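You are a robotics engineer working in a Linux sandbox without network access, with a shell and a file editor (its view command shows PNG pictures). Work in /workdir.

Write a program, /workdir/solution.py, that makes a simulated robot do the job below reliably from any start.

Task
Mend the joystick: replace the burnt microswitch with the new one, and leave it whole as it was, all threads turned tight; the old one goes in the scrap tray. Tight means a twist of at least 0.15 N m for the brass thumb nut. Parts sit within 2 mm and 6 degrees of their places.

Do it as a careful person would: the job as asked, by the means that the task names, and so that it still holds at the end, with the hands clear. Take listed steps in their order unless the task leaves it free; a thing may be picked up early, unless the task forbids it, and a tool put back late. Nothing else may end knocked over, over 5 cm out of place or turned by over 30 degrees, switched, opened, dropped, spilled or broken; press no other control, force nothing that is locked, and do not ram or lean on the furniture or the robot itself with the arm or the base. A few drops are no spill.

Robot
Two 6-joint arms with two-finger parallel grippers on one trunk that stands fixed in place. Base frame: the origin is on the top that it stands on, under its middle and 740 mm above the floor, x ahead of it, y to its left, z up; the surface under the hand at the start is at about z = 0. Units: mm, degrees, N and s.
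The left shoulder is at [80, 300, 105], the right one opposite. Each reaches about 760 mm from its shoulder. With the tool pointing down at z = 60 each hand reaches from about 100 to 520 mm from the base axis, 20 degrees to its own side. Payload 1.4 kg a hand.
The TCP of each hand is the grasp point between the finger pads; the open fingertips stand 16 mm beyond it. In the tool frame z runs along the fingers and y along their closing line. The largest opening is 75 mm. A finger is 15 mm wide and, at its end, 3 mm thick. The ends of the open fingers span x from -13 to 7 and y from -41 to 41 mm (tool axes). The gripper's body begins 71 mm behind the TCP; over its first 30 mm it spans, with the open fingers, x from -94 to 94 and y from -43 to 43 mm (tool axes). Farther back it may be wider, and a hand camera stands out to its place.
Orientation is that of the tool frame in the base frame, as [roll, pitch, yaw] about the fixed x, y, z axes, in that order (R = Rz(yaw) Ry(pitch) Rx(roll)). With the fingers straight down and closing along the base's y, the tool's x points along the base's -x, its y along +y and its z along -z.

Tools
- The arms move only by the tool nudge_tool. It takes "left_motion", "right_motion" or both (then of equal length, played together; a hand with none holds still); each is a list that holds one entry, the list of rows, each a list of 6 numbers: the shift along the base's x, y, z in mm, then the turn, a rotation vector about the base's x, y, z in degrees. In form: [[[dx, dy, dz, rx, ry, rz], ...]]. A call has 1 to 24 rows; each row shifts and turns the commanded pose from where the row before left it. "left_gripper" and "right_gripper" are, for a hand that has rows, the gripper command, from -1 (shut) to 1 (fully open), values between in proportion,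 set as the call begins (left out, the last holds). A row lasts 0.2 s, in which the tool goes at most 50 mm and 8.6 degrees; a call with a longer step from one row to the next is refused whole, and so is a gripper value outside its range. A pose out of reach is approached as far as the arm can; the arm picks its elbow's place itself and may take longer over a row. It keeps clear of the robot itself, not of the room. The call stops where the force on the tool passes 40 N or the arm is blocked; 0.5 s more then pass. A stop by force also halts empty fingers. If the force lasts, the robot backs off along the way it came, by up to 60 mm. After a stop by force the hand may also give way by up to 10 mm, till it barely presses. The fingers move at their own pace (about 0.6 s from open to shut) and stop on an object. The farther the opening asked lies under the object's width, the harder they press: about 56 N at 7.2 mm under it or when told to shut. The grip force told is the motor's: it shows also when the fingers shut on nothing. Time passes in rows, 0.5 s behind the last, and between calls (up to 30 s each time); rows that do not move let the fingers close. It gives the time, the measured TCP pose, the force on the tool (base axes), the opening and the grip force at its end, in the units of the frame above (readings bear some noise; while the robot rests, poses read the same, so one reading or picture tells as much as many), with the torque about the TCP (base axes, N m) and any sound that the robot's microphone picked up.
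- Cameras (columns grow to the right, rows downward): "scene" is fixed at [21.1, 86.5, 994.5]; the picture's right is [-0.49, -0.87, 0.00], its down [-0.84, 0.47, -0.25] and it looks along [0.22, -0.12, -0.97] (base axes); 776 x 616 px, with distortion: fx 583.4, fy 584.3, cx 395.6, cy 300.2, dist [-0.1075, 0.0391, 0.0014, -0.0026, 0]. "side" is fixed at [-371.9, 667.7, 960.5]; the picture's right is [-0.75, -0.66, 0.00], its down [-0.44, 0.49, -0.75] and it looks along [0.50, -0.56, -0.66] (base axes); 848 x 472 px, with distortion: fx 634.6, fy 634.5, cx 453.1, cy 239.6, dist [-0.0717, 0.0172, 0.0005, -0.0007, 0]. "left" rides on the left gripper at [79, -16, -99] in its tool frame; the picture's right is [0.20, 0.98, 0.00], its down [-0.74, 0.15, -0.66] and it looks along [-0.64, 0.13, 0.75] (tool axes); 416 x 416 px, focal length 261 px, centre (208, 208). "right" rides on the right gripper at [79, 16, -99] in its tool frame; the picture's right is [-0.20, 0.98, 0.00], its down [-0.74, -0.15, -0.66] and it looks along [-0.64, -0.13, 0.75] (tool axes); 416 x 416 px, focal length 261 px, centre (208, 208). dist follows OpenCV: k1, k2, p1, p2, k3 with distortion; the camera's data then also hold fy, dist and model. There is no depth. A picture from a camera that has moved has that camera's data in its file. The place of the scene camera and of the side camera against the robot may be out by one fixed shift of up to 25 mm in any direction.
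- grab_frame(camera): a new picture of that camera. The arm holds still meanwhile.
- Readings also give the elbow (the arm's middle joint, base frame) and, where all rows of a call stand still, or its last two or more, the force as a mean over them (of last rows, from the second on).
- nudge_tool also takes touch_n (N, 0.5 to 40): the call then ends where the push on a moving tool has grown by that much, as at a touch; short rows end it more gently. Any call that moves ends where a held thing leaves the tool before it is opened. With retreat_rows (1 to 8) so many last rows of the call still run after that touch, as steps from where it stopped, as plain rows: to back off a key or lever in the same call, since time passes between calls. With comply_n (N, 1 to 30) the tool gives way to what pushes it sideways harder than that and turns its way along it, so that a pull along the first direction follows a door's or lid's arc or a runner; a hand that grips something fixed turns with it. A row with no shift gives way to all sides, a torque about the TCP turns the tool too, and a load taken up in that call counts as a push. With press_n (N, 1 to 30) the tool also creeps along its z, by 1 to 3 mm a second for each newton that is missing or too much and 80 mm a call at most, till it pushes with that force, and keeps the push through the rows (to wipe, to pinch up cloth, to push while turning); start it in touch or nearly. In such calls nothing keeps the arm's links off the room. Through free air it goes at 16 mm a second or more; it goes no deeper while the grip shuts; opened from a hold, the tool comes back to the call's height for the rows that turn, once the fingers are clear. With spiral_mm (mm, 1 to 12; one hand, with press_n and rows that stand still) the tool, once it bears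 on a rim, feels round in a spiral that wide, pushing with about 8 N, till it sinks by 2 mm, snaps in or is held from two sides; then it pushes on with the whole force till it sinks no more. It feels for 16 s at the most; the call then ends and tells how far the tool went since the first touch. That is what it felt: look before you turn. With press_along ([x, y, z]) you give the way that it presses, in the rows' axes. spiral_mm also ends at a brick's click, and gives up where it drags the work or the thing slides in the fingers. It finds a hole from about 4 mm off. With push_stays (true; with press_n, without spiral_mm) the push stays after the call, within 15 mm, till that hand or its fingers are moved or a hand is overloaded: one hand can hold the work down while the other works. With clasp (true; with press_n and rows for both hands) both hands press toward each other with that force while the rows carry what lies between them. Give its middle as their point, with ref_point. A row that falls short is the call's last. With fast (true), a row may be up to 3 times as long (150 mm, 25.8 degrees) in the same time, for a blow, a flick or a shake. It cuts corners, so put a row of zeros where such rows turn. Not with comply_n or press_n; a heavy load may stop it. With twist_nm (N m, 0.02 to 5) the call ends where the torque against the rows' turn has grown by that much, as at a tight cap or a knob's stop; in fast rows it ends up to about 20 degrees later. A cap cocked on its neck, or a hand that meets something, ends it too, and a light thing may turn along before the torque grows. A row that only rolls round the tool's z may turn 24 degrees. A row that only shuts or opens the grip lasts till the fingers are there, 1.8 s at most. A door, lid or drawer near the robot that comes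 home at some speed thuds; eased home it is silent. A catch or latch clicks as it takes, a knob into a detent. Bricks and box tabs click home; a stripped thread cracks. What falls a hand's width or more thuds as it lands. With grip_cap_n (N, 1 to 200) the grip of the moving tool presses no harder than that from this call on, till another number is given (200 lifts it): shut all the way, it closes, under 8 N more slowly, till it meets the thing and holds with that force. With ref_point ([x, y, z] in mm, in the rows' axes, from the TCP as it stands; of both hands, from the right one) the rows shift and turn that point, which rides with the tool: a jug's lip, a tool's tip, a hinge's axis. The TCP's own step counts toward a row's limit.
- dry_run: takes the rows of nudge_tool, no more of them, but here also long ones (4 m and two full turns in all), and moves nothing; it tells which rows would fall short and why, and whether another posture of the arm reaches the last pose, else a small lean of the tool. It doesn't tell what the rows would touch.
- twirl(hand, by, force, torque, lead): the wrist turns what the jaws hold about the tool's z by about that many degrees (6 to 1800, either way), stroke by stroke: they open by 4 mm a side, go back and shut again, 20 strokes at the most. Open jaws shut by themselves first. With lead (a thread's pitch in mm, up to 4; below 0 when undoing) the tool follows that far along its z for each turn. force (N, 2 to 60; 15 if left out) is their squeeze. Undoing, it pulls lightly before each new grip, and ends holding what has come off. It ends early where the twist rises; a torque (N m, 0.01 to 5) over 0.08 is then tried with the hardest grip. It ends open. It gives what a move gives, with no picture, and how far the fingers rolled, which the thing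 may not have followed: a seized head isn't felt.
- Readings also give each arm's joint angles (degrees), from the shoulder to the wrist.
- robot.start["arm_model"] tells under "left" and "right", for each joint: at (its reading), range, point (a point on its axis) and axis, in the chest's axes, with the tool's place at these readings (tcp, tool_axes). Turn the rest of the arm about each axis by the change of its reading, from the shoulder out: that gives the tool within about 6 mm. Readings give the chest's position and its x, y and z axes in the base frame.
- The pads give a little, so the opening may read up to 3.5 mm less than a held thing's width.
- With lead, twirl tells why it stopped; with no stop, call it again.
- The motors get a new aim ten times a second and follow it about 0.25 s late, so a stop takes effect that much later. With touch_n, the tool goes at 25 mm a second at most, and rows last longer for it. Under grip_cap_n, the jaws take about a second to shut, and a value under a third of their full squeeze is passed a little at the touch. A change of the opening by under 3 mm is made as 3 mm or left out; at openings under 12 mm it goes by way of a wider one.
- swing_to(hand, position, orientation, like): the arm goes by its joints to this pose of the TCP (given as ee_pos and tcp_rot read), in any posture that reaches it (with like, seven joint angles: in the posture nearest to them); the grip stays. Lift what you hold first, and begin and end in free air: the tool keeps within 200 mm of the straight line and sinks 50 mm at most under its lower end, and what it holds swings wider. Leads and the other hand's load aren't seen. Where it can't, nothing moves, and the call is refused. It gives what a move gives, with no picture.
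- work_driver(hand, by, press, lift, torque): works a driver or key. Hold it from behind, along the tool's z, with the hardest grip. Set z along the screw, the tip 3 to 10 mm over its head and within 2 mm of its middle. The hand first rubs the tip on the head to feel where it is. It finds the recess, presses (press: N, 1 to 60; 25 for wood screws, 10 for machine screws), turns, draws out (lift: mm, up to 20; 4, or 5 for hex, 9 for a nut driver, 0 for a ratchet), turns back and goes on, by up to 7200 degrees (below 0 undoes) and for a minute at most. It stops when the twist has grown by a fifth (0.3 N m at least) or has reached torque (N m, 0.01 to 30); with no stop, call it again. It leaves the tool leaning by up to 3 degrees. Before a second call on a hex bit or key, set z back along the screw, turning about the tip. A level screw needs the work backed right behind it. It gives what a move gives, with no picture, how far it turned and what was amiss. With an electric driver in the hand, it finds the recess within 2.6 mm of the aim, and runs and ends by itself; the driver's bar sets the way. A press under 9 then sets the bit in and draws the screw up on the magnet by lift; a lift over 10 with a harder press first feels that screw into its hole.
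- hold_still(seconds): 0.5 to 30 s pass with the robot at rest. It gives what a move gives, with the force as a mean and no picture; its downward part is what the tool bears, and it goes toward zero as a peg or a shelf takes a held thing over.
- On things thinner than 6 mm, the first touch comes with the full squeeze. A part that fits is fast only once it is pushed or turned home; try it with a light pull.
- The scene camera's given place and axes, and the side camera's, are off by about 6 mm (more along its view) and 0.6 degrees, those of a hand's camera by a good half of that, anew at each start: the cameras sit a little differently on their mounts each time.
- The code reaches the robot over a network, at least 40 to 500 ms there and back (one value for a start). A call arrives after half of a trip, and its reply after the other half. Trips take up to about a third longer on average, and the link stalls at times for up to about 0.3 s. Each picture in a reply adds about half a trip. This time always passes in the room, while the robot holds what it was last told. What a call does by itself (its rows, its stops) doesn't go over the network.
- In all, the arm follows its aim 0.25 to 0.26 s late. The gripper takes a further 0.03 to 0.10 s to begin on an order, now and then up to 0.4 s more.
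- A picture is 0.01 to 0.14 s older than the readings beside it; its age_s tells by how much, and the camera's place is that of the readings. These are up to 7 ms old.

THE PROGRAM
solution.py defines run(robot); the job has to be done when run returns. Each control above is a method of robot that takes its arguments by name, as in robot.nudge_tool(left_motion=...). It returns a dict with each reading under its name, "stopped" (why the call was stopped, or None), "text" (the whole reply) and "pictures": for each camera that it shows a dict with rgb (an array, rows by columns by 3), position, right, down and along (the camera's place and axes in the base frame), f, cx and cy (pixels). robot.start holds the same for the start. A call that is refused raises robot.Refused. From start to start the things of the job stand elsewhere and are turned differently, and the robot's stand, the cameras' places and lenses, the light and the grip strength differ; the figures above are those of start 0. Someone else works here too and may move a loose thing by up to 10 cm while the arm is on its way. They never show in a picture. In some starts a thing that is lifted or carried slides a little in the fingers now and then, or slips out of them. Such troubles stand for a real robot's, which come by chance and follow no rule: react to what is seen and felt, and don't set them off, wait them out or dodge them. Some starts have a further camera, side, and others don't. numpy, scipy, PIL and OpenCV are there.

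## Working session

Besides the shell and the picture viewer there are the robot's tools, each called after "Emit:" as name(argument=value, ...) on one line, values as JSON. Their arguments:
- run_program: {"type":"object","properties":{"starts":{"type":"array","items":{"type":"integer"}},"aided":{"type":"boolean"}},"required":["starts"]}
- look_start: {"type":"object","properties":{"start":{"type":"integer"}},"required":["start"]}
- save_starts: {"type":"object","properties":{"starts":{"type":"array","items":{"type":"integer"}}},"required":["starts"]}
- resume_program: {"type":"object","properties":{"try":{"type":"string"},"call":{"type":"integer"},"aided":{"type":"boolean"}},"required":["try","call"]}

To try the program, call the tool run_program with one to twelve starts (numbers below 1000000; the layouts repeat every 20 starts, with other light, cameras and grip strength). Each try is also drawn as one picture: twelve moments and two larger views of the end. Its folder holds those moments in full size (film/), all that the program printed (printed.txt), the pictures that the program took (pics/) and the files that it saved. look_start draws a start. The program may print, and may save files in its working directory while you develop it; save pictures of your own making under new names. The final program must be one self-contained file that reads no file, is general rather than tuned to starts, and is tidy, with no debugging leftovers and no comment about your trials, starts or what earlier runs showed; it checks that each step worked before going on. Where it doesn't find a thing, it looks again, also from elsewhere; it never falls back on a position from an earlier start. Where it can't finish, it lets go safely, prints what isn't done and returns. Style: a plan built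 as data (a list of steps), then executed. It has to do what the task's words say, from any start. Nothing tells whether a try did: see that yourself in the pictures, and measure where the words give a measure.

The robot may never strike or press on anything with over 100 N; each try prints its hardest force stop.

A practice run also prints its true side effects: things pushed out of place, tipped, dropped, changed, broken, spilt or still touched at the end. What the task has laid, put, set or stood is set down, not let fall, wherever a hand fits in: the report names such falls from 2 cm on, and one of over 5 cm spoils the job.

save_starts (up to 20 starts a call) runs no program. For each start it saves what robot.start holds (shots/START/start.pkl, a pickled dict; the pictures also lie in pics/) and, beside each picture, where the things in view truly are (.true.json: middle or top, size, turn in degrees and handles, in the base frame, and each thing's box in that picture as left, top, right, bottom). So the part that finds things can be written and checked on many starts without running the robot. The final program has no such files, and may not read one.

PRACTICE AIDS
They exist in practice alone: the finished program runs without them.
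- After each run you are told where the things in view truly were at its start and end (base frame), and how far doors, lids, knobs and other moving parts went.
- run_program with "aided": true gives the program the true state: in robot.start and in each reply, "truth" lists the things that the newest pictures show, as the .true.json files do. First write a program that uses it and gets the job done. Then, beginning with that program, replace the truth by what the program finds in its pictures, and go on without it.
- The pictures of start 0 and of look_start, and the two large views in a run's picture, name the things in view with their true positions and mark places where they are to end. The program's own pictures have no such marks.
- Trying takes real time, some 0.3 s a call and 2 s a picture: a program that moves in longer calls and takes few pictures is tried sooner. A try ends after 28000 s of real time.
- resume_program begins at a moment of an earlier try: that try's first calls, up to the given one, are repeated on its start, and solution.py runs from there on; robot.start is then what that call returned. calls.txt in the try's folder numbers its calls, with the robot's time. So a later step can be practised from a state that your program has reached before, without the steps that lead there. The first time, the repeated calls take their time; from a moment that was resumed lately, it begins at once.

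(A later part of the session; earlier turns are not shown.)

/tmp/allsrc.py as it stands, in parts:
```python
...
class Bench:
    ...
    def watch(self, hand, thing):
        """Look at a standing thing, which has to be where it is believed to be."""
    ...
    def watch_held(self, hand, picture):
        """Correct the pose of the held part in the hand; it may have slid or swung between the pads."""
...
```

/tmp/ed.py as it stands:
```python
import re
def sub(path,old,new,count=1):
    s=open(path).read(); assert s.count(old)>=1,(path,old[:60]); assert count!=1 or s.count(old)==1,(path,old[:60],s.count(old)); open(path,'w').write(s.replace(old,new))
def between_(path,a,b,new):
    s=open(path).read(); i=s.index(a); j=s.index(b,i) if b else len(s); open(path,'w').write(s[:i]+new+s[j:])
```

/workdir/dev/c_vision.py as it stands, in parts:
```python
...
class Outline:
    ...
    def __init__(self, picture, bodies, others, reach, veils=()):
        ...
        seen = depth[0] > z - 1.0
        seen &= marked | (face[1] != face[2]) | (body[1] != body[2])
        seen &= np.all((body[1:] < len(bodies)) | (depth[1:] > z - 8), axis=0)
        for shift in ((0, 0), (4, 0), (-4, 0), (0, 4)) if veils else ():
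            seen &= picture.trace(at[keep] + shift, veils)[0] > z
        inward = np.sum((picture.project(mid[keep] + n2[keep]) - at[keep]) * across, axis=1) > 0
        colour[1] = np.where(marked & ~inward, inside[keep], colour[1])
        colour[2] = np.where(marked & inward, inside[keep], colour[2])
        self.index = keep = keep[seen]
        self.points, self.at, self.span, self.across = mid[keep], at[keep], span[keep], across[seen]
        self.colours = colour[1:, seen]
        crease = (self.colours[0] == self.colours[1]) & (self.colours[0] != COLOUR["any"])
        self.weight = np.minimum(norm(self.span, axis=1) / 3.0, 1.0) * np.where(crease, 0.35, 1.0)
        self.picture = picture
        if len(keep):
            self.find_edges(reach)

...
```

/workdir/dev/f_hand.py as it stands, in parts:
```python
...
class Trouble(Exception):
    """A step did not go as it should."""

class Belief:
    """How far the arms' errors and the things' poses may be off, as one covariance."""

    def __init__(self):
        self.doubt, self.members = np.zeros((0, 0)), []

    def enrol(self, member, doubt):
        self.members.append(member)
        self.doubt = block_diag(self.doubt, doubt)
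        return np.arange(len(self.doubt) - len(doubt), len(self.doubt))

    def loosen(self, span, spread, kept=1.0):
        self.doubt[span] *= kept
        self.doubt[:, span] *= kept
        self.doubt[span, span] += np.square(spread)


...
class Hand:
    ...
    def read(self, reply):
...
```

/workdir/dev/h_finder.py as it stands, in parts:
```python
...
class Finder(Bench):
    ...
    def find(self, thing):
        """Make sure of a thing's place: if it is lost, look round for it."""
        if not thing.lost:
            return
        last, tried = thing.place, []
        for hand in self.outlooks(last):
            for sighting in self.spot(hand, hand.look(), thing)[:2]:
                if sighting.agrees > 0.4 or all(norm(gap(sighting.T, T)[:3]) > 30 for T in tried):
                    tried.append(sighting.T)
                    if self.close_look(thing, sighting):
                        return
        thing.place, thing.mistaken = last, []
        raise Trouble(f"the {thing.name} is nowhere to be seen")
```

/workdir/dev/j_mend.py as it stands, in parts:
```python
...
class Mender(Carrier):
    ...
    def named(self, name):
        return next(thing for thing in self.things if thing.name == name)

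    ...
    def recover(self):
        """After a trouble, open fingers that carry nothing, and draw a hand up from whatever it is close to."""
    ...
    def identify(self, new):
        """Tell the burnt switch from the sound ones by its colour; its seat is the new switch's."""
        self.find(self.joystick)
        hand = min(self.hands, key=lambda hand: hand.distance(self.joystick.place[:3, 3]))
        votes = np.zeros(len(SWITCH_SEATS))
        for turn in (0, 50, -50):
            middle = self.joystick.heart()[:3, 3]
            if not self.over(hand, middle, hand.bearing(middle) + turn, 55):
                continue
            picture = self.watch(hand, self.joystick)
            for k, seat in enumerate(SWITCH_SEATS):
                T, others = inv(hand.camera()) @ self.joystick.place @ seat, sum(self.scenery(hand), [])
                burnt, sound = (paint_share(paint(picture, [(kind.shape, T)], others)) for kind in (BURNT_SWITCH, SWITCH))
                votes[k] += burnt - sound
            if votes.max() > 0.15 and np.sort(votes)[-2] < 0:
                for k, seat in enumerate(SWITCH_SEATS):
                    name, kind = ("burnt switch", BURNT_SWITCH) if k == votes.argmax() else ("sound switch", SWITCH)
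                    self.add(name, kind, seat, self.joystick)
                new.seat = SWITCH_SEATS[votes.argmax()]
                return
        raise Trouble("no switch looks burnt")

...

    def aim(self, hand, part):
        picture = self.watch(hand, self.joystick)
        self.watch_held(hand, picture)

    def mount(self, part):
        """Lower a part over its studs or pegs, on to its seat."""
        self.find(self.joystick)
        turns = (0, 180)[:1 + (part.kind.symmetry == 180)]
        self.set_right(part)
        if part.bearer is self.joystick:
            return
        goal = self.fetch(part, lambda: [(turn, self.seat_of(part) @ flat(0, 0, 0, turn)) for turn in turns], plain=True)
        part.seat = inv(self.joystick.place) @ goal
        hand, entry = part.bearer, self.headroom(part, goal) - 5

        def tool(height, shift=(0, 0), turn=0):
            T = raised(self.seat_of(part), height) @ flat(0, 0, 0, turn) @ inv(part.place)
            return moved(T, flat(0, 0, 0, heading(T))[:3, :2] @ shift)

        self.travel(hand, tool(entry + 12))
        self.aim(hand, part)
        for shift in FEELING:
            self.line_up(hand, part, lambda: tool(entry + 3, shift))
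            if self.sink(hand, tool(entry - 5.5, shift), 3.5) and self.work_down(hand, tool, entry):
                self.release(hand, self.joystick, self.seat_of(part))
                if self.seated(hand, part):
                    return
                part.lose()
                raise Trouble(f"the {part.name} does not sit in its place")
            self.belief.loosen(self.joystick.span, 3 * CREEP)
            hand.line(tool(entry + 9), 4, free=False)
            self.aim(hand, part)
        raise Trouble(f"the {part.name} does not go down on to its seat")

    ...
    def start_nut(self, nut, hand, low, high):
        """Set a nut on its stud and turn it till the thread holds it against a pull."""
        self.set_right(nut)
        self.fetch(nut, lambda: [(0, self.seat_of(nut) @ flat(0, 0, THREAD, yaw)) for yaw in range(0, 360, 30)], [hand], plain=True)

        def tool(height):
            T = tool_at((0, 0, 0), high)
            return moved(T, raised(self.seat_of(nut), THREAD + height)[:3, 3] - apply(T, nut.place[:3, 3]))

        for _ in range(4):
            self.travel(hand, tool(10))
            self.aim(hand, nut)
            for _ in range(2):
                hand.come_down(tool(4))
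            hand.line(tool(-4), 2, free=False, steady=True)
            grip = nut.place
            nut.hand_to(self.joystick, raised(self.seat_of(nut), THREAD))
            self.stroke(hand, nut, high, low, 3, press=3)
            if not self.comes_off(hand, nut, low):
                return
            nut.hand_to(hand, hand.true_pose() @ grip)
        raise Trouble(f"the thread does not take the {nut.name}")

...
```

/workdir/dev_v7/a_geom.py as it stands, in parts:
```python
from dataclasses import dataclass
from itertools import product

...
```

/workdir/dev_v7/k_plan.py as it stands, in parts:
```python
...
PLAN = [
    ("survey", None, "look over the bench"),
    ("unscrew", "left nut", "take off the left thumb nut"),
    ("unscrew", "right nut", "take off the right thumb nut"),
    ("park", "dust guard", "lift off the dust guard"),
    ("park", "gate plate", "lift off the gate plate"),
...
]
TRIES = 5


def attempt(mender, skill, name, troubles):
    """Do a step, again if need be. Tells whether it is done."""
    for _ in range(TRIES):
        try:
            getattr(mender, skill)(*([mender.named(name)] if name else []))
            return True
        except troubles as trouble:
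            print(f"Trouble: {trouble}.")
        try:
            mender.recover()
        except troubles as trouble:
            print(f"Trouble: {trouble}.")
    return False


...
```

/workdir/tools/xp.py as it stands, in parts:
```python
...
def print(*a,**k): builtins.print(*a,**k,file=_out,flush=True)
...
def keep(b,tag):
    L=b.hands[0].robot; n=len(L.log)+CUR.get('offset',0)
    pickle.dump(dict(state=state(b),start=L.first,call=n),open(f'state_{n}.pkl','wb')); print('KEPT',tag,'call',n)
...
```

```bash
cd /workdir && cat tools/ld.py; python3 - <<'E'
import sys; sys.path.insert(0,'/tmp')
from ed import *
sub('dev/a_geom.py','from dataclasses import dataclass\n','''"""Mend the joystick: replace its burnt microswitch, and lay the old one in the scrap tray.

The hands' cameras fit edge models of the parts to their pictures. From these fits the program learns both where the
parts are and how far the arms' readings are off. The steps are listed in PLAN, at the end of this file.
"""
from dataclasses import dataclass
''')
sub('dev/f_hand.py','''class Belief:''','''class Missing(Trouble):
    """A thing was looked for from everywhere, in vain."""


class Belief:''')
sub('dev/h_finder.py','raise Trouble(f"the {thing.name} is nowhere to be seen")','raise Missing(f"the {thing.name} is nowhere to be seen")')
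sub('dev/k_plan.py','TRIES = 5\n','TRIES, SEARCHES = 6, 2   # for each step\n')
sub('dev/k_plan.py','''    for _ in range(TRIES):
        try:
            getattr(mender, skill)(*([mender.named(name)] if name else []))
            return True
        except troubles as trouble:
            print(f"Trouble: {trouble}.")
        try:
            mender.recover()
        except troubles as trouble:
            print(f"Trouble: {trouble}.")
    return False
''','''    searches = 0
    for _ in range(TRIES):
        try:
            getattr(mender, skill)(*([mender.named(name)] if name else []))
            return True
        except troubles as trouble:
            print(f"Trouble: {trouble}.")
            searches += isinstance(trouble, Missing)
        try:
            mender.recover()
        except troubles as trouble:
            print(f"Trouble: {trouble}.")
        if searches == SEARCHES:
            break
    return False
''')
sub('dev/j_mend.py','''        picture = self.watch(hand, self.joystick)
        self.watch_held(hand, picture)

    def mount''','''        self.watch_held(hand, self.watch(hand, self.joystick))

    def mount''')
sub('dev/j_mend.py','def aim(self, hand, part):','def aim(self, hand):')
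s=open('dev/j_mend.py').read().replace('self.aim(hand, part)','self.aim(hand)').replace('self.aim(hand, nut)','self.aim(hand)'); open('dev/j_mend.py','w').write(s)
E
cat > tools/build.sh <<'E'
#!/bin/bash
cd /workdir; python3 - <<'P'
import glob
parts=[open(f).read().strip('\n') for f in sorted(glob.glob('dev/[a-w]_*.py'))]
open('final.py','w').write('\n\n\n'.join(parts)+'\n')
P
wc -l final.py
E
chmod +x tools/build.sh; tools/build.sh; python3 -m pyflakes final.py 2>&1 | head; python3 - <<'E'
import ast,re,collections
src=open('/workdir/final.py').read(); t=ast.parse(src)
names=collections.Counter(re.findall(r'[A-Za-z_]\w*',src))
defs=[n.name for n in ast.walk(t) if isinstance(n,(ast.FunctionDef,ast.ClassDef))]+[x.id for n in ast.walk(t) if isinstance(n,ast.Assign) for tg in n.targets for x in ast.walk(tg) if isinstance(x,ast.Name)]+[x.attr for n in ast.walk(t) if isinstance(n,ast.Assign) for tg in n.targets for x in ast.walk(tg) if isinstance(x,ast.Attribute)]
print({d for d in defs if names[d]<2}); print(max(map(len,src.split('\n'))), sum(len(l)>130 for l in src.split('\n')))
E
```

```text
import glob,sys,pickle,json
_src=''.join(open(f).read() for f in sorted(glob.glob('/workdir/dev/[a-w]_*.py')))
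exec(compile(_src,'/tmp/allsrc.py','exec')); open('/tmp/allsrc.py','w').write(_src)
np.set_printoptions(precision=2,suppress=True,linewidth=220)
def draw(pic,outs,sc=3,box=None,gam=.7,label=''):
    im=(255*np.clip(pic.rgb[...,::-1],0,1)**gam).astype(np.uint8)
    if box is None: box=(0,0,*pic.size)
    x,y,w,h=map(int,box); x=int(np.clip(x,0,pic.size[0]-w)); y=int(np.clip(y,0,pic.size[1]-h))
    im=cv2.resize(im[y:y+h,x:x+w],None,fx=sc,fy=sc,interpolation=cv2.INTER_CUBIC)
    for k,o in enumerate(outs):
        if o is None or not len(o.at): continue
        g=o.match(np.zeros(len(o.at)),.6)[2]/o.weight
        for a,s,gg in zip(o.at,o.span,g):
            p=((a-.6*s-(x,y)+.5)*sc-.5)*16; q=((a+.6*s-(x,y)+.5)*sc-.5)*16
            cv2.line(im,tuple(p.astype(int)),tuple(q.astype(int)),[(0,255,0),(255,255,0),(255,255,255)][k%3] if gg>.5 else (255,0,255),1,cv2.LINE_AA,4)
    cv2.putText(im,label,(4,14),0,.5,(0,255,255),1)
    return im
def mont(ims,cols,out='/workdir/out/m.png'):
    H=max(i.shape[0] for i in ims);W=max(i.shape[1] for i in ims); rows=-(-len(ims)//cols)
    c=np.zeros((rows*H,cols*W,3),np.uint8)
    for k,i in enumerate(ims): c[k//cols*H:k//cols*H+i.shape[0],k%cols*W:k%cols*W+i.shape[1]]=i
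    cv2.imwrite(out,c)
2163 final.py
python3.13: No module named pyflakes
{'index', 'run'}
137 6
```

```bash
cd /workdir && grep -n "\.index\b" tools/*.py dev/*.py | cut -c1-120; python3 - <<'E'
import sys; sys.path.insert(0,'/tmp')
from ed import *
sub('dev/c_vision.py','self.index = keep = keep[seen]','keep = keep[seen]')
E
cp -r dev dev_v8; tools/build.sh; cp final.py solution.py; export OMP_NUM_THREADS=1; timeout 200 python3 tools/plan.py 0 | tail -1; python3 -c "import solution"
```

```text
tools/ba.py:24:            A=o.rates(T); B=np.einsum('nk,pnk->np',A[:,:3],mids[k][:,o.index])
dev/c_vision.py:84:        self.index = keep = keep[seen]
2163 final.py
0 [248.0, -10.0] ok cpu 16 t 593.0 l.r.r.r.l.rllrrrl
```

Emit:
run_program(starts=[2000,2001,2002,2003,2004,2005,2006,2007,2008,2011,2012,2013])

```text
start 2000: the program ran to its end; ended at 824 s after 412 calls; force stops 0; side effects: none; picture: runs/023_start2000/film.png
truly, at the start (base frame, mm): microswitch middle [195.0, 153.0, 15.0], turned 58.0 degrees; link board middle [248.0, -10.0, 101.0], turned -90.0 degrees; gate plate middle [248.0, -10.0, 109.0], turned -90.0 degrees; dust guard middle [248.0, -10.0, 118.0], turned -90.0 degrees; brass thumb nut middle [248.0, 35.0, 128.0], turned -90.0 degrees; brass thumb nut middle [248.0, -55.0, 128.0], turned -90.0 degrees; burnt microswitch middle [222.0, -10.0, 93.0], turned 90.0 degrees; scrap tray top [240.0, -225.0, 14.0], turned -90.0 degrees; duster middle [299.0, 435.0, 23.0], its own corners [[287.0, 523.0, 25.0], [280.0, 437.0, 5.0], [260.0, 379.0, 10.0], [378.0, 436.0, 6.0]], 19% lying open; scrap tray middle [240.0, -225.0, 21.0], turned -90.0 degrees; rag tub middle [290.0, 435.0, 20.0], turned -90.0 degrees; joystick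 leaflet middle [581.0, -85.0, 133.0], turned -87.0 degrees; fuses case middle [667.0, 342.0, 32.0], turned -92.0 degrees; joystick kit board middle [320.0, -10.0, 5.0], turned -90.0 degrees; arcade joystick middle [248.0, -10.0, 70.0], turned -90.0 degrees; springs case middle [660.0, 510.0, 32.0], turned -87.0 degrees
truly, at the end (base frame, mm): microswitch middle [222.0, -9.0, 93.0], turned 90.0 degrees; link board middle [248.0, -10.0, 101.0], turned -90.0 degrees; gate plate middle [249.0, -10.0, 109.0], turned -90.0 degrees; dust guard middle [248.0, -10.0, 118.0], turned -90.0 degrees; brass thumb nut middle [248.0, 35.0, 128.0], turned 103.0 degrees; brass thumb nut middle [248.0, -55.0, 128.0], turned 106.0 degrees; burnt microswitch middle [242.0, -223.0, 19.0], turned 90.0 degrees; scrap tray top [240.0, -225.0, 14.0], turned -90.0 degrees; duster middle [299.0, 435.0, 23.0], its own corners [[287.0, 523.0, 25.0], [280.0, 437.0, 5.0], [260.0, 379.0, 10.0], [378.0, 436.0, 6.0]], 19% lying open; rag tub middle [290.0, 435.0, 20.0], turned -90.0 degrees; scrap tray middle [240.0, -225.0, 21.0], turned -90.0 degrees; springs case middle [660.0, 510.0, 32.0], turned -87.0 degrees; hinges case middle [657.0, -515.0, 32.0], turned -95.0 degrees; fuses case middle [667.0, 342.0, 32.0], turned -92.0 degrees; joystick leaflet middle [581.0, -85.0, 133.0], turned -87.0 degrees; arcade joystick middle [248.0, -10.0, 70.0], turned -90.0 degrees
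The burnt switch does not show clearly in the hand.
The joystick is mended.

start 2001: the program ran to its end; ended at 726 s after 317 calls; force stops 0; side effects: none; picture: runs/023_start2001/film.png
truly, at the start (base frame, mm): microswitch middle [83.0, 51.0, 5.0], turned 141.0 degrees; microswitch middle [198.0, -34.0, 93.0], turned 0.0 degrees; link board middle [198.0, -60.0, 101.0], turned -90.0 degrees; gate plate middle [198.0, -60.0, 109.0], turned -90.0 degrees; dust guard middle [198.0, -60.0, 118.0], turned -90.0 degrees; brass thumb nut middle [198.0, -15.0, 128.0], turned -90.0 degrees; brass thumb nut middle [198.0, -105.0, 128.0], turned -90.0 degrees; burnt microswitch middle [172.0, -60.0, 93.0], turned 90.0 degrees; scrap tray top [188.0, -186.0, 14.0], turned 4.0 degrees; duster middle [249.0, 385.0, 23.0], its own corners [[237.0, 473.0, 25.0], [230.0, 387.0, 5.0], [210.0, 329.0, 10.0], [328.0, 386.0, 6.0]], 19% lying open; rag tub middle [240.0, 385.0, 20.0], turned -90.0 degrees; fuses case middle [617.0, 292.0, 32.0], turned -92.0 degrees; scrap tray middle [188.0, -186.0, 21.0], turned 4.0 degrees; joystick leaflet middle [564.0, -85.0, 133.0], turned -90.0 degrees; springs case middle [610.0, 460.0, 32.0], turned -87.0 degrees; joystick kit board middle [270.0, -60.0, 5.0], turned -90.0 degrees
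truly, at the end (base frame, mm): microswitch middle [83.0, 51.0, 5.0], turned 141.0 degrees; microswitch middle [198.0, -86.0, 93.0], turned -180.0 degrees; microswitch middle [223.0, -60.0, 93.0], turned -90.0 degrees; microswitch middle [197.0, -34.0, 93.0], turned 0.0 degrees; link board middle [333.0, -195.0, 13.0], turned -135.0 degrees; gate plate middle [334.0, -195.0, 21.0], turned -135.0 degrees; dust guard middle [313.0, 9.0, 14.0], turned -90.0 degrees; brass thumb nut middle [278.0, -152.0, 17.0], turned 98.0 degrees; brass thumb nut middle [300.0, -92.0, 17.0], turned -152.0 degrees; burnt microswitch middle [171.0, -60.0, 93.0], turned 90.0 degrees; scrap tray top [188.0, -186.0, 14.0], turned 4.0 degrees; duster middle [249.0, 385.0, 23.0], its own corners [[237.0, 473.0, 25.0], [230.0, 387.0, 5.0], [210.0, 329.0, 10.0], [328.0, 386.0, 6.0]], 19% lying open; rag tub middle [240.0, 385.0, 20.0], turned -90.0 degrees; scrap tray middle [188.0, -186.0, 21.0], turned 4.0 degrees; springs case middle [610.0, 460.0, 32.0], turned -87.0 degrees; fuses case middle [617.0, 292.0, 32.0], turned -92.0 degrees
Trouble: the left nut slipped out of the fingers.
Trouble: the fingers missed the link board.
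Trouble: the joystick is nowhere to be seen.
Trouble: the joystick is not where it was.
Trouble: the joystick is not where it was.
Trouble: the joystick is not where it was.
Trouble: the fingers missed the link board.
Not done: lift off the link board; tell which switch is burnt; lay the burnt switch in the scrap tray; put in the new switch; put back the link board; put back the gate plate; put back the dust guard; screw on the right thumb nut; screw on the left thumb nut; tighten the left thumb nut; tighten the right thumb nut; look over the result; take the hands clear

start 2002: the program ran to its end; ended at 856 s after 398 calls; force stops 0; side effects: none; picture: runs/023_start2002/film.png
truly, at the start (base frame, mm): microswitch middle [83.0, 101.0, 5.0], turned -78.0 degrees; microswitch middle [274.0, 90.0, 93.0], turned -90.0 degrees; microswitch middle [248.0, 116.0, 93.0], turned 0.0 degrees; link board middle [248.0, 90.0, 101.0], turned -90.0 degrees; gate plate middle [248.0, 90.0, 109.0], turned -90.0 degrees; dust guard middle [248.0, 90.0, 118.0], turned -90.0 degrees; brass thumb nut middle [248.0, 135.0, 128.0], turned -90.0 degrees; brass thumb nut middle [248.0, 45.0, 128.0], turned -90.0 degrees; burnt microswitch middle [222.0, 90.0, 93.0], turned 90.0 degrees; scrap tray top [240.0, -125.0, 14.0], turned -90.0 degrees; joystick kit board middle [320.0, 90.0, 5.0], turned -90.0 degrees; scrap tray middle [240.0, -125.0, 21.0], turned -90.0 degrees; arcade joystick middle [248.0, 90.0, 70.0], turned -90.0 degrees; duster middle [299.0, 535.0, 23.0], its own corners [[287.0, 623.0, 25.0], [280.0, 537.0, 5.0], [260.0, 479.0, 10.0], [378.0, 536.0, 6.0]], 19% lying open; rag tub middle [290.0, 535.0, 20.0], turned -90.0 degrees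; hinges case middle [657.0, -415.0, 32.0], turned -95.0 degrees
truly, at the end (base frame, mm): microswitch middle [222.0, 90.0, 93.0], turned 90.0 degrees; microswitch middle [273.0, 90.0, 93.0], turned -90.0 degrees; microswitch middle [248.0, 116.0, 93.0], turned 0.0 degrees; link board middle [248.0, 90.0, 101.0], turned -90.0 degrees; gate plate middle [248.0, 90.0, 109.0], turned -90.0 degrees; dust guard middle [248.0, 90.0, 118.0], turned -90.0 degrees; brass thumb nut middle [248.0, 135.0, 128.0], turned -99.0 degrees; brass thumb nut middle [248.0, 45.0, 128.0], turned 116.0 degrees; burnt microswitch middle [240.0, -126.0, 19.0], turned 75.0 degrees; scrap tray top [240.0, -125.0, 14.0], turned -90.0 degrees; duster middle [299.0, 535.0, 23.0], its own corners [[287.0, 623.0, 25.0], [280.0, 537.0, 5.0], [260.0, 479.0, 10.0], [378.0, 536.0, 6.0]], 19% lying open; rag tub middle [290.0, 535.0, 20.0], turned -90.0 degrees; scrap tray middle [240.0, -125.0, 21.0], turned -90.0 degrees; arcade joystick middle [248.0, 90.0, 70.0], turned -90.0 degrees; joystick kit board middle [320.0, 90.0, 5.0], turned -90.0 degrees; hinges case middle [657.0, -415.0, 32.0], turned -95.0 degrees
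Trouble: the new switch is not where it was.
The joystick is mended.

start 2003: the program ran to its end; ended at 904 s after 429 calls; force stops 0; side effects: none; picture: runs/023_start2003/film.png
truly, at the start (base frame, mm): microswitch middle [93.0, 33.0, 5.0], turned 76.0 degrees; link board middle [198.0, -10.0, 101.0], turned -90.0 degrees; gate plate middle [198.0, -10.0, 109.0], turned -90.0 degrees; dust guard middle [198.0, -10.0, 118.0], turned -90.0 degrees; brass thumb nut middle [198.0, 35.0, 128.0], turned -90.0 degrees; brass thumb nut middle [198.0, -55.0, 128.0], turned -90.0 degrees; burnt microswitch middle [172.0, -10.0, 93.0], turned 90.0 degrees; scrap tray top [200.0, -151.0, 14.0], turned -71.0 degrees; duster middle [249.0, 435.0, 23.0], its own corners [[237.0, 523.0, 25.0], [230.0, 437.0, 5.0], [210.0, 379.0, 10.0], [328.0, 436.0, 6.0]], 19% lying open; rag tub middle [240.0, 435.0, 20.0], turned -90.0 degrees; fuses case middle [617.0, 342.0, 32.0], turned -92.0 degrees; joystick leaflet middle [530.0, -87.0, 133.0], turned -87.0 degrees; scrap tray middle [200.0, -151.0, 21.0], turned -71.0 degrees; springs case middle [610.0, 510.0, 32.0], turned -87.0 degrees; hinges case middle [607.0, -515.0, 32.0], turned -95.0 degrees; joystick kit board middle [270.0, -10.0, 5.0], turned -90.0 degrees
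truly, at the end (base frame, mm): microswitch middle [172.0, -11.0, 93.0], turned 90.0 degrees; link board middle [198.0, -11.0, 101.0], turned -90.0 degrees; gate plate middle [198.0, -11.0, 109.0], turned -90.0 degrees; dust guard middle [198.0, -11.0, 118.0], turned -90.0 degrees; brass thumb nut middle [199.0, 34.0, 128.0], turned 107.0 degrees; brass thumb nut middle [199.0, -56.0, 128.0], turned 115.0 degrees; burnt microswitch middle [201.0, -152.0, 19.0], turned 123.0 degrees; scrap tray top [200.0, -151.0, 14.0], turned -71.0 degrees; duster middle [249.0, 435.0, 23.0], its own corners [[237.0, 523.0, 25.0], [230.0, 437.0, 5.0], [210.0, 379.0, 10.0], [328.0, 436.0, 6.0]], 19% lying open; rag tub middle [240.0, 435.0, 20.0], turned -90.0 degrees; scrap tray middle [200.0, -151.0, 21.0], turned -71.0 degrees; hinges case middle [607.0, -515.0, 32.0], turned -95.0 degrees; fuses case middle [617.0, 342.0, 32.0], turned -92.0 degrees; springs case middle [610.0, 510.0, 32.0], turned -87.0 degrees; joystick leaflet middle [530.0, -87.0, 133.0], turned -87.0 degrees; arcade joystick middle [199.0, -11.0, 70.0], turned -90.0 degrees
Trouble: the gate plate is not where it was.
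Trouble: the gate plate slipped out of the fingers.
The joystick is mended.

start 2004: the program ran to its end; ended at 775 s after 393 calls; force stops 0; side effects: none; picture: runs/023_start2004/film.png
truly, at the start (base frame, mm): microswitch middle [89.0, 101.0, 5.0], turned -129.0 degrees; link board middle [248.0, 90.0, 101.0], turned -90.0 degrees; gate plate middle [248.0, 90.0, 109.0], turned -90.0 degrees; dust guard middle [248.0, 90.0, 118.0], turned -90.0 degrees; brass thumb nut middle [248.0, 135.0, 128.0], turned -90.0 degrees; brass thumb nut middle [248.0, 45.0, 128.0], turned -90.0 degrees; burnt microswitch middle [222.0, 90.0, 93.0], turned 90.0 degrees; scrap tray top [240.0, -125.0, 14.0], turned -90.0 degrees; joystick kit board middle [320.0, 90.0, 5.0], turned -90.0 degrees; scrap tray middle [240.0, -125.0, 21.0], turned -90.0 degrees; arcade joystick middle [248.0, 90.0, 70.0], turned -90.0 degrees; duster middle [299.0, 535.0, 23.0], its own corners [[287.0, 623.0, 25.0], [280.0, 537.0, 5.0], [260.0, 479.0, 10.0], [378.0, 536.0, 6.0]], 19% lying open; rag tub middle [290.0, 535.0, 20.0], turned -90.0 degrees; hinges case middle [657.0, -415.0, 32.0], turned -95.0 degrees; joystick leaflet middle [613.0, 76.0, 133.0], turned -90.0 degrees; fuses case middle [667.0, 442.0, 32.0], turned -92.0 degrees
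truly, at the end (base frame, mm): microswitch middle [223.0, 90.0, 93.0], turned 90.0 degrees; link board middle [248.0, 91.0, 101.0], turned -90.0 degrees; gate plate middle [248.0, 91.0, 109.0], turned -90.0 degrees; dust guard middle [249.0, 90.0, 118.0], turned -90.0 degrees; brass thumb nut middle [248.0, 135.0, 128.0], turned -95.0 degrees; brass thumb nut middle [248.0, 45.0, 128.0], turned 108.0 degrees; burnt microswitch middle [241.0, -125.0, 19.0], turned 75.0 degrees; scrap tray top [240.0, -125.0, 14.0], turned -90.0 degrees; duster middle [299.0, 535.0, 23.0], its own corners [[287.0, 623.0, 25.0], [280.0, 537.0, 5.0], [260.0, 479.0, 10.0], [378.0, 536.0, 6.0]], 19% lying open; rag tub middle [290.0, 535.0, 20.0], turned -90.0 degrees; scrap tray middle [240.0, -125.0, 21.0], turned -90.0 degrees; arcade joystick middle [248.0, 90.0, 70.0], turned -90.0 degrees; joystick kit board middle [320.0, 90.0, 5.0], turned -90.0 degrees; hinges case middle [657.0, -415.0, 32.0], turned -95.0 degrees; fuses case middle [667.0, 442.0, 32.0], turned -92.0 degrees; springs case middle [660.0, 610.0, 32.0], turned -87.0 degrees
The joystick is mended.

start 2005: the program ran to its end; ended at 806 s after 401 calls; force stops 0; side effects: none; picture: runs/023_start2005/film.png
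truly, at the start (base frame, mm): microswitch middle [250.0, 203.0, 15.0], turned -46.0 degrees; microswitch middle [248.0, 64.0, 93.0], turned -180.0 degrees; microswitch middle [274.0, 90.0, 93.0], turned -90.0 degrees; microswitch middle [248.0, 116.0, 93.0], turned 0.0 degrees; link board middle [248.0, 90.0, 101.0], turned -90.0 degrees; gate plate middle [248.0, 90.0, 109.0], turned -90.0 degrees; dust guard middle [248.0, 90.0, 118.0], turned -90.0 degrees; brass thumb nut middle [248.0, 135.0, 128.0], turned -90.0 degrees; brass thumb nut middle [248.0, 45.0, 128.0], turned -90.0 degrees; burnt microswitch middle [222.0, 90.0, 93.0], turned 90.0 degrees; scrap tray top [240.0, -125.0, 14.0], turned -90.0 degrees; joystick kit board middle [320.0, 90.0, 5.0], turned -90.0 degrees; scrap tray middle [240.0, -125.0, 21.0], turned -90.0 degrees; arcade joystick middle [248.0, 90.0, 70.0], turned -90.0 degrees; duster middle [299.0, 535.0, 23.0], its own corners [[287.0, 623.0, 25.0], [280.0, 537.0, 5.0], [260.0, 479.0, 10.0], [378.0, 536.0, 6.0]], 19% lying open; rag tub middle [290.0, 535.0, 20.0], turned -90.0 degrees
truly, at the end (base frame, mm): microswitch middle [223.0, 91.0, 93.0], turned 90.0 degrees; microswitch middle [248.0, 64.0, 93.0], turned 180.0 degrees; microswitch middle [274.0, 90.0, 93.0], turned -90.0 degrees; microswitch middle [249.0, 116.0, 93.0], turned 0.0 degrees; link board middle [248.0, 91.0, 101.0], turned -90.0 degrees; gate plate middle [249.0, 91.0, 109.0], turned -90.0 degrees; dust guard middle [249.0, 90.0, 118.0], turned -90.0 degrees; brass thumb nut middle [248.0, 135.0, 128.0], turned -93.0 degrees; brass thumb nut middle [248.0, 45.0, 128.0], turned 82.0 degrees; burnt microswitch middle [242.0, -127.0, 19.0], turned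 75.0 degrees; scrap tray top [240.0, -125.0, 14.0], turned -90.0 degrees; duster middle [299.0, 535.0, 23.0], its own corners [[287.0, 623.0, 25.0], [280.0, 537.0, 5.0], [260.0, 479.0, 10.0], [378.0, 536.0, 6.0]], 19% lying open; rag tub middle [290.0, 535.0, 20.0], turned -90.0 degrees; scrap tray middle [240.0, -125.0, 21.0], turned -90.0 degrees; arcade joystick middle [248.0, 90.0, 70.0], turned -90.0 degrees; joystick kit board middle [320.0, 90.0, 5.0], turned -90.0 degrees
The joystick is mended.

start 2006: the program ran to its end; ended at 988 s after 343 calls; force stops 0; side effects: none; picture: runs/023_start2006/film.png
truly, at the start (base frame, mm): microswitch middle [137.0, 99.0, 5.0], turned -165.0 degrees; link board middle [248.0, 90.0, 101.0], turned -90.0 degrees; gate plate middle [248.0, 90.0, 109.0], turned -90.0 degrees; dust guard middle [248.0, 90.0, 118.0], turned -90.0 degrees; brass thumb nut middle [248.0, 135.0, 128.0], turned -90.0 degrees; brass thumb nut middle [248.0, 45.0, 128.0], turned -90.0 degrees; burnt microswitch middle [222.0, 90.0, 93.0], turned 90.0 degrees; scrap tray top [240.0, -125.0, 14.0], turned -90.0 degrees; joystick kit board middle [320.0, 90.0, 5.0], turned -90.0 degrees; scrap tray middle [240.0, -125.0, 21.0], turned -90.0 degrees; arcade joystick middle [248.0, 90.0, 70.0], turned -90.0 degrees; duster middle [299.0, 535.0, 23.0], its own corners [[287.0, 623.0, 25.0], [280.0, 537.0, 5.0], [260.0, 479.0, 10.0], [378.0, 536.0, 6.0]], 19% lying open; rag tub middle [290.0, 535.0, 20.0], turned -90.0 degrees; hinges case middle [657.0, -415.0, 32.0], turned -95.0 degrees; fuses case middle [667.0, 442.0, 32.0], turned -92.0 degrees; joystick leaflet middle [586.0, 22.0, 133.0], turned -96.0 degrees
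truly, at the end (base frame, mm): microswitch middle [140.0, 96.0, 12.0], turned -154.0 degrees; microswitch middle [248.0, 64.0, 93.0], turned -180.0 degrees; microswitch middle [274.0, 90.0, 93.0], turned -90.0 degrees; microswitch middle [248.0, 116.0, 93.0], turned 0.0 degrees; link board middle [381.0, 231.0, 13.0], turned -45.0 degrees; gate plate middle [261.0, 289.0, 15.0], turned 0.0 degrees; dust guard middle [386.0, 36.0, 14.0], turned -93.0 degrees; brass thumb nut middle [251.0, 216.0, 17.0], turned -147.0 degrees; brass thumb nut middle [311.0, 202.0, 17.0], turned -8.0 degrees; burnt microswitch middle [240.0, -125.0, 19.0], turned 75.0 degrees; scrap tray top [240.0, -125.0, 14.0], turned -90.0 degrees; duster middle [299.0, 535.0, 23.0], its own corners [[287.0, 623.0, 25.0], [280.0, 537.0, 5.0], [260.0, 479.0, 10.0], [378.0, 536.0, 6.0]], 19% lying open; rag tub middle [290.0, 535.0, 20.0], turned -90.0 degrees; scrap tray middle [240.0, -125.0, 21.0], turned -90.0 degrees; arcade joystick middle [248.0, 90.0, 70.0], turned -90.0 degrees; hinges case middle [657.0, -415.0, 32.0], turned -95.0 degrees
Trouble: the new switch slipped out of the fingers.
Trouble: the new switch is nowhere to be seen.
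Trouble: the new switch is nowhere to be seen.
Not done: put in the new switch; put back the link board; put back the gate plate; put back the dust guard; screw on the right thumb nut; screw on the left thumb nut; tighten the left thumb nut; tighten the right thumb nut; look over the result; take the hands clear

start 2007: the program ran to its end; ended at 964 s after 419 calls; force stops 0; side effects: none; picture: runs/023_start2007/film.png
truly, at the start (base frame, mm): microswitch middle [279.0, 169.0, 15.0], turned 33.0 degrees; link board middle [248.0, -10.0, 101.0], turned -90.0 degrees; gate plate middle [248.0, -10.0, 109.0], turned -90.0 degrees; dust guard middle [248.0, -10.0, 118.0], turned -90.0 degrees; brass thumb nut middle [248.0, 35.0, 128.0], turned -90.0 degrees; brass thumb nut middle [248.0, -55.0, 128.0], turned -90.0 degrees; burnt microswitch middle [222.0, -10.0, 93.0], turned 90.0 degrees; scrap tray top [240.0, -225.0, 14.0], turned -90.0 degrees; duster middle [299.0, 435.0, 23.0], its own corners [[287.0, 523.0, 25.0], [280.0, 437.0, 5.0], [260.0, 379.0, 10.0], [378.0, 436.0, 6.0]], 19% lying open; scrap tray middle [240.0, -225.0, 21.0], turned -90.0 degrees; rag tub middle [290.0, 435.0, 20.0], turned -90.0 degrees; fuses case middle [667.0, 342.0, 32.0], turned -92.0 degrees; joystick kit board middle [320.0, -10.0, 5.0], turned -90.0 degrees; joystick leaflet middle [614.0, -44.0, 133.0], turned -92.0 degrees; arcade joystick middle [248.0, -10.0, 70.0], turned -90.0 degrees; springs case middle [660.0, 510.0, 32.0], turned -87.0 degrees
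truly, at the end (base frame, mm): microswitch middle [222.0, -10.0, 93.0], turned 90.0 degrees; microswitch middle [248.0, -36.0, 93.0], turned -180.0 degrees; link board middle [248.0, -11.0, 101.0], turned -90.0 degrees; gate plate middle [248.0, -11.0, 109.0], turned -90.0 degrees; dust guard middle [248.0, -11.0, 118.0], turned -90.0 degrees; brass thumb nut middle [219.0, 110.0, 17.0], turned 50.0 degrees; brass thumb nut middle [258.0, -168.0, 23.0], turned 35.0 degrees; burnt microswitch middle [241.0, -224.0, 19.0], turned 90.0 degrees; scrap tray top [240.0, -226.0, 14.0], turned -90.0 degrees; duster middle [299.0, 435.0, 23.0], its own corners [[287.0, 523.0, 25.0], [280.0, 437.0, 5.0], [260.0, 379.0, 10.0], [378.0, 436.0, 6.0]], 19% lying open; rag tub middle [290.0, 435.0, 20.0], turned -90.0 degrees; scrap tray middle [240.0, -226.0, 21.0], turned -90.0 degrees; hinges case middle [657.0, -515.0, 32.0], turned -95.0 degrees; springs case middle [660.0, 510.0, 32.0], turned -87.0 degrees; fuses case middle [667.0, 342.0, 32.0], turned -92.0 degrees; arcade joystick middle [248.0, -10.0, 70.0], turned -90.0 degrees
Trouble: the right nut slipped out of the fingers.
Trouble: no hand can take the right nut to its place.
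Trouble: no hand can take the right nut to its place.
Trouble: the right nut is nowhere to be seen.
Trouble: no hand can take the right nut to its place.
Trouble: no hand can take the right nut to its place.
Not done: screw on the right thumb nut; screw on the left thumb nut; tighten the left thumb nut; tighten the right thumb nut; look over the result; take the hands clear

start 2008: the program ran to its end; ended at 907 s after 407 calls; force stops 0; side effects: none; picture: runs/023_start2008/film.png
truly, at the start (base frame, mm): microswitch middle [111.0, 51.0, 5.0], turned -58.0 degrees; link board middle [248.0, -60.0, 101.0], turned -90.0 degrees; gate plate middle [248.0, -60.0, 109.0], turned -90.0 degrees; dust guard middle [248.0, -60.0, 118.0], turned -90.0 degrees; brass thumb nut middle [248.0, -15.0, 128.0], turned -90.0 degrees; brass thumb nut middle [248.0, -105.0, 128.0], turned -90.0 degrees; burnt microswitch middle [222.0, -60.0, 93.0], turned 90.0 degrees; scrap tray top [240.0, -275.0, 14.0], turned -90.0 degrees; duster middle [299.0, 385.0, 23.0], its own corners [[287.0, 473.0, 25.0], [280.0, 387.0, 5.0], [260.0, 329.0, 10.0], [378.0, 386.0, 6.0]], 19% lying open; rag tub middle [290.0, 385.0, 20.0], turned -90.0 degrees; scrap tray middle [240.0, -275.0, 21.0], turned -90.0 degrees; joystick kit board middle [320.0, -60.0, 5.0], turned -90.0 degrees; fuses case middle [667.0, 292.0, 32.0], turned -92.0 degrees; arcade joystick middle [248.0, -60.0, 70.0], turned -90.0 degrees; joystick leaflet middle [587.0, -50.0, 133.0], turned -88.0 degrees; springs case middle [660.0, 460.0, 32.0], turned -87.0 degrees
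truly, at the end (base frame, mm): microswitch middle [223.0, -60.0, 93.0], turned 90.0 degrees; link board middle [248.0, -61.0, 101.0], turned -90.0 degrees; gate plate middle [249.0, -60.0, 109.0], turned -90.0 degrees; dust guard middle [248.0, -60.0, 118.0], turned -90.0 degrees; brass thumb nut middle [249.0, -15.0, 128.0], turned 91.0 degrees; brass thumb nut middle [248.0, -105.0, 128.0], turned 69.0 degrees; burnt microswitch middle [239.0, -277.0, 19.0], turned 60.0 degrees; scrap tray top [240.0, -275.0, 14.0], turned -90.0 degrees; duster middle [299.0, 385.0, 23.0], its own corners [[287.0, 473.0, 25.0], [280.0, 387.0, 5.0], [260.0, 329.0, 10.0], [378.0, 386.0, 6.0]], 19% lying open; rag tub middle [290.0, 385.0, 20.0], turned -90.0 degrees; scrap tray middle [240.0, -275.0, 21.0], turned -90.0 degrees; springs case middle [660.0, 460.0, 32.0], turned -87.0 degrees; arcade joystick middle [248.0, -60.0, 70.0], turned -90.0 degrees; joystick kit board middle [320.0, -60.0, 5.0], turned -90.0 degrees; fuses case middle [667.0, 292.0, 32.0], turned -92.0 degrees; hinges case middle [657.0, -565.0, 32.0], turned -95.0 degrees
Trouble: the new switch slipped out of the fingers.
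The joystick is mended.

start 2011: the program ran to its end; ended at 1051 s after 456 calls; force stops 0; side effects: none; picture: runs/023_start2011/film.png
truly, at the start (base frame, mm): microswitch middle [61.0, 149.0, 5.0], turned 72.0 degrees; microswitch middle [248.0, 116.0, 93.0], turned 0.0 degrees; link board middle [248.0, 90.0, 101.0], turned -90.0 degrees; gate plate middle [248.0, 90.0, 109.0], turned -90.0 degrees; dust guard middle [248.0, 90.0, 118.0], turned -90.0 degrees; brass thumb nut middle [248.0, 135.0, 128.0], turned -90.0 degrees; brass thumb nut middle [248.0, 45.0, 128.0], turned -90.0 degrees; burnt microswitch middle [222.0, 90.0, 93.0], turned 90.0 degrees; scrap tray top [240.0, -125.0, 14.0], turned -90.0 degrees; joystick kit board middle [320.0, 90.0, 5.0], turned -90.0 degrees; scrap tray middle [240.0, -125.0, 21.0], turned -90.0 degrees; arcade joystick middle [248.0, 90.0, 70.0], turned -90.0 degrees; duster middle [299.0, 535.0, 23.0], its own corners [[287.0, 623.0, 25.0], [280.0, 537.0, 5.0], [260.0, 479.0, 10.0], [378.0, 536.0, 6.0]], 19% lying open; rag tub middle [290.0, 535.0, 20.0], turned -90.0 degrees; hinges case middle [657.0, -415.0, 32.0], turned -95.0 degrees; joystick leaflet middle [591.0, 51.0, 133.0], turned -86.0 degrees
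truly, at the end (base frame, mm): microswitch middle [223.0, 90.0, 93.0], turned 89.0 degrees; microswitch middle [274.0, 90.0, 93.0], turned -90.0 degrees; microswitch middle [249.0, 116.0, 93.0], turned 0.0 degrees; link board middle [249.0, 90.0, 101.0], turned -90.0 degrees; gate plate middle [249.0, 90.0, 109.0], turned -90.0 degrees; dust guard middle [249.0, 90.0, 118.0], turned -90.0 degrees; brass thumb nut middle [249.0, 135.0, 128.0], turned -98.0 degrees; brass thumb nut middle [249.0, 45.0, 128.0], turned 97.0 degrees; burnt microswitch middle [240.0, -127.0, 19.0], turned 75.0 degrees; scrap tray top [240.0, -125.0, 14.0], turned -90.0 degrees; duster middle [299.0, 535.0, 23.0], its own corners [[287.0, 623.0, 25.0], [280.0, 537.0, 5.0], [260.0, 479.0, 10.0], [378.0, 536.0, 6.0]], 19% lying open; rag tub middle [290.0, 535.0, 20.0], turned -90.0 degrees; scrap tray middle [240.0, -125.0, 21.0], turned -90.0 degrees; arcade joystick middle [249.0, 90.0, 70.0], turned -90.0 degrees; joystick kit board middle [320.0, 90.0, 5.0], turned -90.0 degrees; hinges case middle [657.0, -415.0, 32.0], turned -95.0 degrees
Trouble: the right nut slipped out of the fingers.
The joystick is mended.

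start 2012: the program ran to its end; ended at 789 s after 397 calls; force stops 0; side effects: none; picture: runs/023_start2012/film.png
truly, at the start (base frame, mm): microswitch middle [75.0, 133.0, 5.0], turned 110.0 degrees; microswitch middle [198.0, 116.0, 93.0], turned 0.0 degrees; link board middle [198.0, 90.0, 101.0], turned -90.0 degrees; gate plate middle [198.0, 90.0, 109.0], turned -90.0 degrees; dust guard middle [198.0, 90.0, 118.0], turned -90.0 degrees; brass thumb nut middle [198.0, 135.0, 128.0], turned -90.0 degrees; brass thumb nut middle [198.0, 45.0, 128.0], turned -90.0 degrees; burnt microswitch middle [172.0, 90.0, 93.0], turned 90.0 degrees; scrap tray top [190.0, -125.0, 14.0], turned -90.0 degrees; hinges case middle [607.0, -415.0, 32.0], turned -95.0 degrees; joystick kit board middle [270.0, 90.0, 5.0], turned -90.0 degrees; fuses case middle [617.0, 442.0, 32.0], turned -92.0 degrees; joystick leaflet middle [565.0, 65.0, 133.0], turned -89.0 degrees; scrap tray middle [190.0, -125.0, 21.0], turned -90.0 degrees; arcade joystick middle [198.0, 90.0, 70.0], turned -90.0 degrees; duster middle [249.0, 535.0, 23.0], its own corners [[237.0, 623.0, 25.0], [230.0, 537.0, 5.0], [210.0, 479.0, 10.0], [328.0, 536.0, 6.0]], 19% lying open
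truly, at the end (base frame, mm): microswitch middle [172.0, 91.0, 93.0], turned 90.0 degrees; microswitch middle [198.0, 65.0, 93.0], turned 180.0 degrees; microswitch middle [224.0, 91.0, 93.0], turned -90.0 degrees; microswitch middle [198.0, 117.0, 93.0], turned 0.0 degrees; link board middle [199.0, 91.0, 101.0], turned -90.0 degrees; gate plate middle [198.0, 90.0, 109.0], turned -90.0 degrees; dust guard middle [198.0, 91.0, 118.0], turned -90.0 degrees; brass thumb nut middle [198.0, 135.0, 128.0], turned 63.0 degrees; brass thumb nut middle [198.0, 45.0, 128.0], turned 89.0 degrees; burnt microswitch middle [192.0, -125.0, 19.0], turned 75.0 degrees; scrap tray top [190.0, -125.0, 14.0], turned -90.0 degrees; duster middle [249.0, 535.0, 23.0], its own corners [[237.0, 623.0, 25.0], [230.0, 537.0, 5.0], [210.0, 479.0, 10.0], [328.0, 536.0, 6.0]], 19% lying open; rag tub middle [240.0, 535.0, 20.0], turned -90.0 degrees; hinges case middle [607.0, -415.0, 32.0], turned -95.0 degrees; fuses case middle [617.0, 442.0, 32.0], turned -92.0 degrees; scrap tray middle [190.0, -125.0, 21.0], turned -90.0 degrees
Trouble: the new switch is not where it was.
The joystick is mended.

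start 2013: the program ran to its end; ended at 827 s after 405 calls; force stops 0; side effects: none; picture: runs/023_start2013/film.png
truly, at the start (base frame, mm): microswitch middle [115.0, -152.0, 5.0], turned -144.0 degrees; microswitch middle [248.0, -84.0, 93.0], turned 0.0 degrees; link board middle [248.0, -110.0, 101.0], turned -90.0 degrees; gate plate middle [248.0, -110.0, 109.0], turned -90.0 degrees; dust guard middle [248.0, -110.0, 118.0], turned -90.0 degrees; brass thumb nut middle [248.0, -65.0, 128.0], turned -90.0 degrees; brass thumb nut middle [248.0, -155.0, 128.0], turned -90.0 degrees; burnt microswitch middle [222.0, -110.0, 93.0], turned 90.0 degrees; scrap tray top [240.0, -325.0, 14.0], turned -90.0 degrees; duster middle [299.0, 335.0, 23.0], its own corners [[287.0, 423.0, 25.0], [280.0, 337.0, 5.0], [260.0, 279.0, 10.0], [378.0, 336.0, 6.0]], 19% lying open; rag tub middle [290.0, 335.0, 20.0], turned -90.0 degrees; scrap tray middle [240.0, -325.0, 21.0], turned -90.0 degrees; joystick kit board middle [320.0, -110.0, 5.0], turned -90.0 degrees; arcade joystick middle [248.0, -110.0, 70.0], turned -90.0 degrees; joystick leaflet middle [597.0, -92.0, 133.0], turned -96.0 degrees; fuses case middle [667.0, 242.0, 32.0], turned -92.0 degrees
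truly, at the end (base frame, mm): microswitch middle [223.0, -110.0, 93.0], turned 90.0 degrees; microswitch middle [249.0, -84.0, 93.0], turned 0.0 degrees; link board middle [248.0, -111.0, 101.0], turned -90.0 degrees; gate plate middle [249.0, -110.0, 109.0], turned -90.0 degrees; dust guard middle [249.0, -110.0, 118.0], turned -90.0 degrees; brass thumb nut middle [249.0, -65.0, 128.0], turned 105.0 degrees; brass thumb nut middle [248.0, -155.0, 128.0], turned -51.0 degrees; burnt microswitch middle [242.0, -325.0, 19.0], turned 118.0 degrees; scrap tray top [240.0, -325.0, 14.0], turned -90.0 degrees; duster middle [299.0, 335.0, 23.0], its own corners [[287.0, 423.0, 25.0], [280.0, 337.0, 5.0], [260.0, 279.0, 10.0], [378.0, 336.0, 6.0]], 19% lying open; rag tub middle [290.0, 335.0, 20.0], turned -90.0 degrees; scrap tray middle [240.0, -325.0, 21.0], turned -90.0 degrees; arcade joystick middle [248.0, -110.0, 70.0], turned -90.0 degrees; joystick kit board middle [320.0, -110.0, 5.0], turned -90.0 degrees; springs case middle [660.0, 410.0, 32.0], turned -87.0 degrees; fuses case middle [667.0, 242.0, 32.0], turned -92.0 degrees
Trouble: the right nut slipped out of the fingers.
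The joystick is mended.
```

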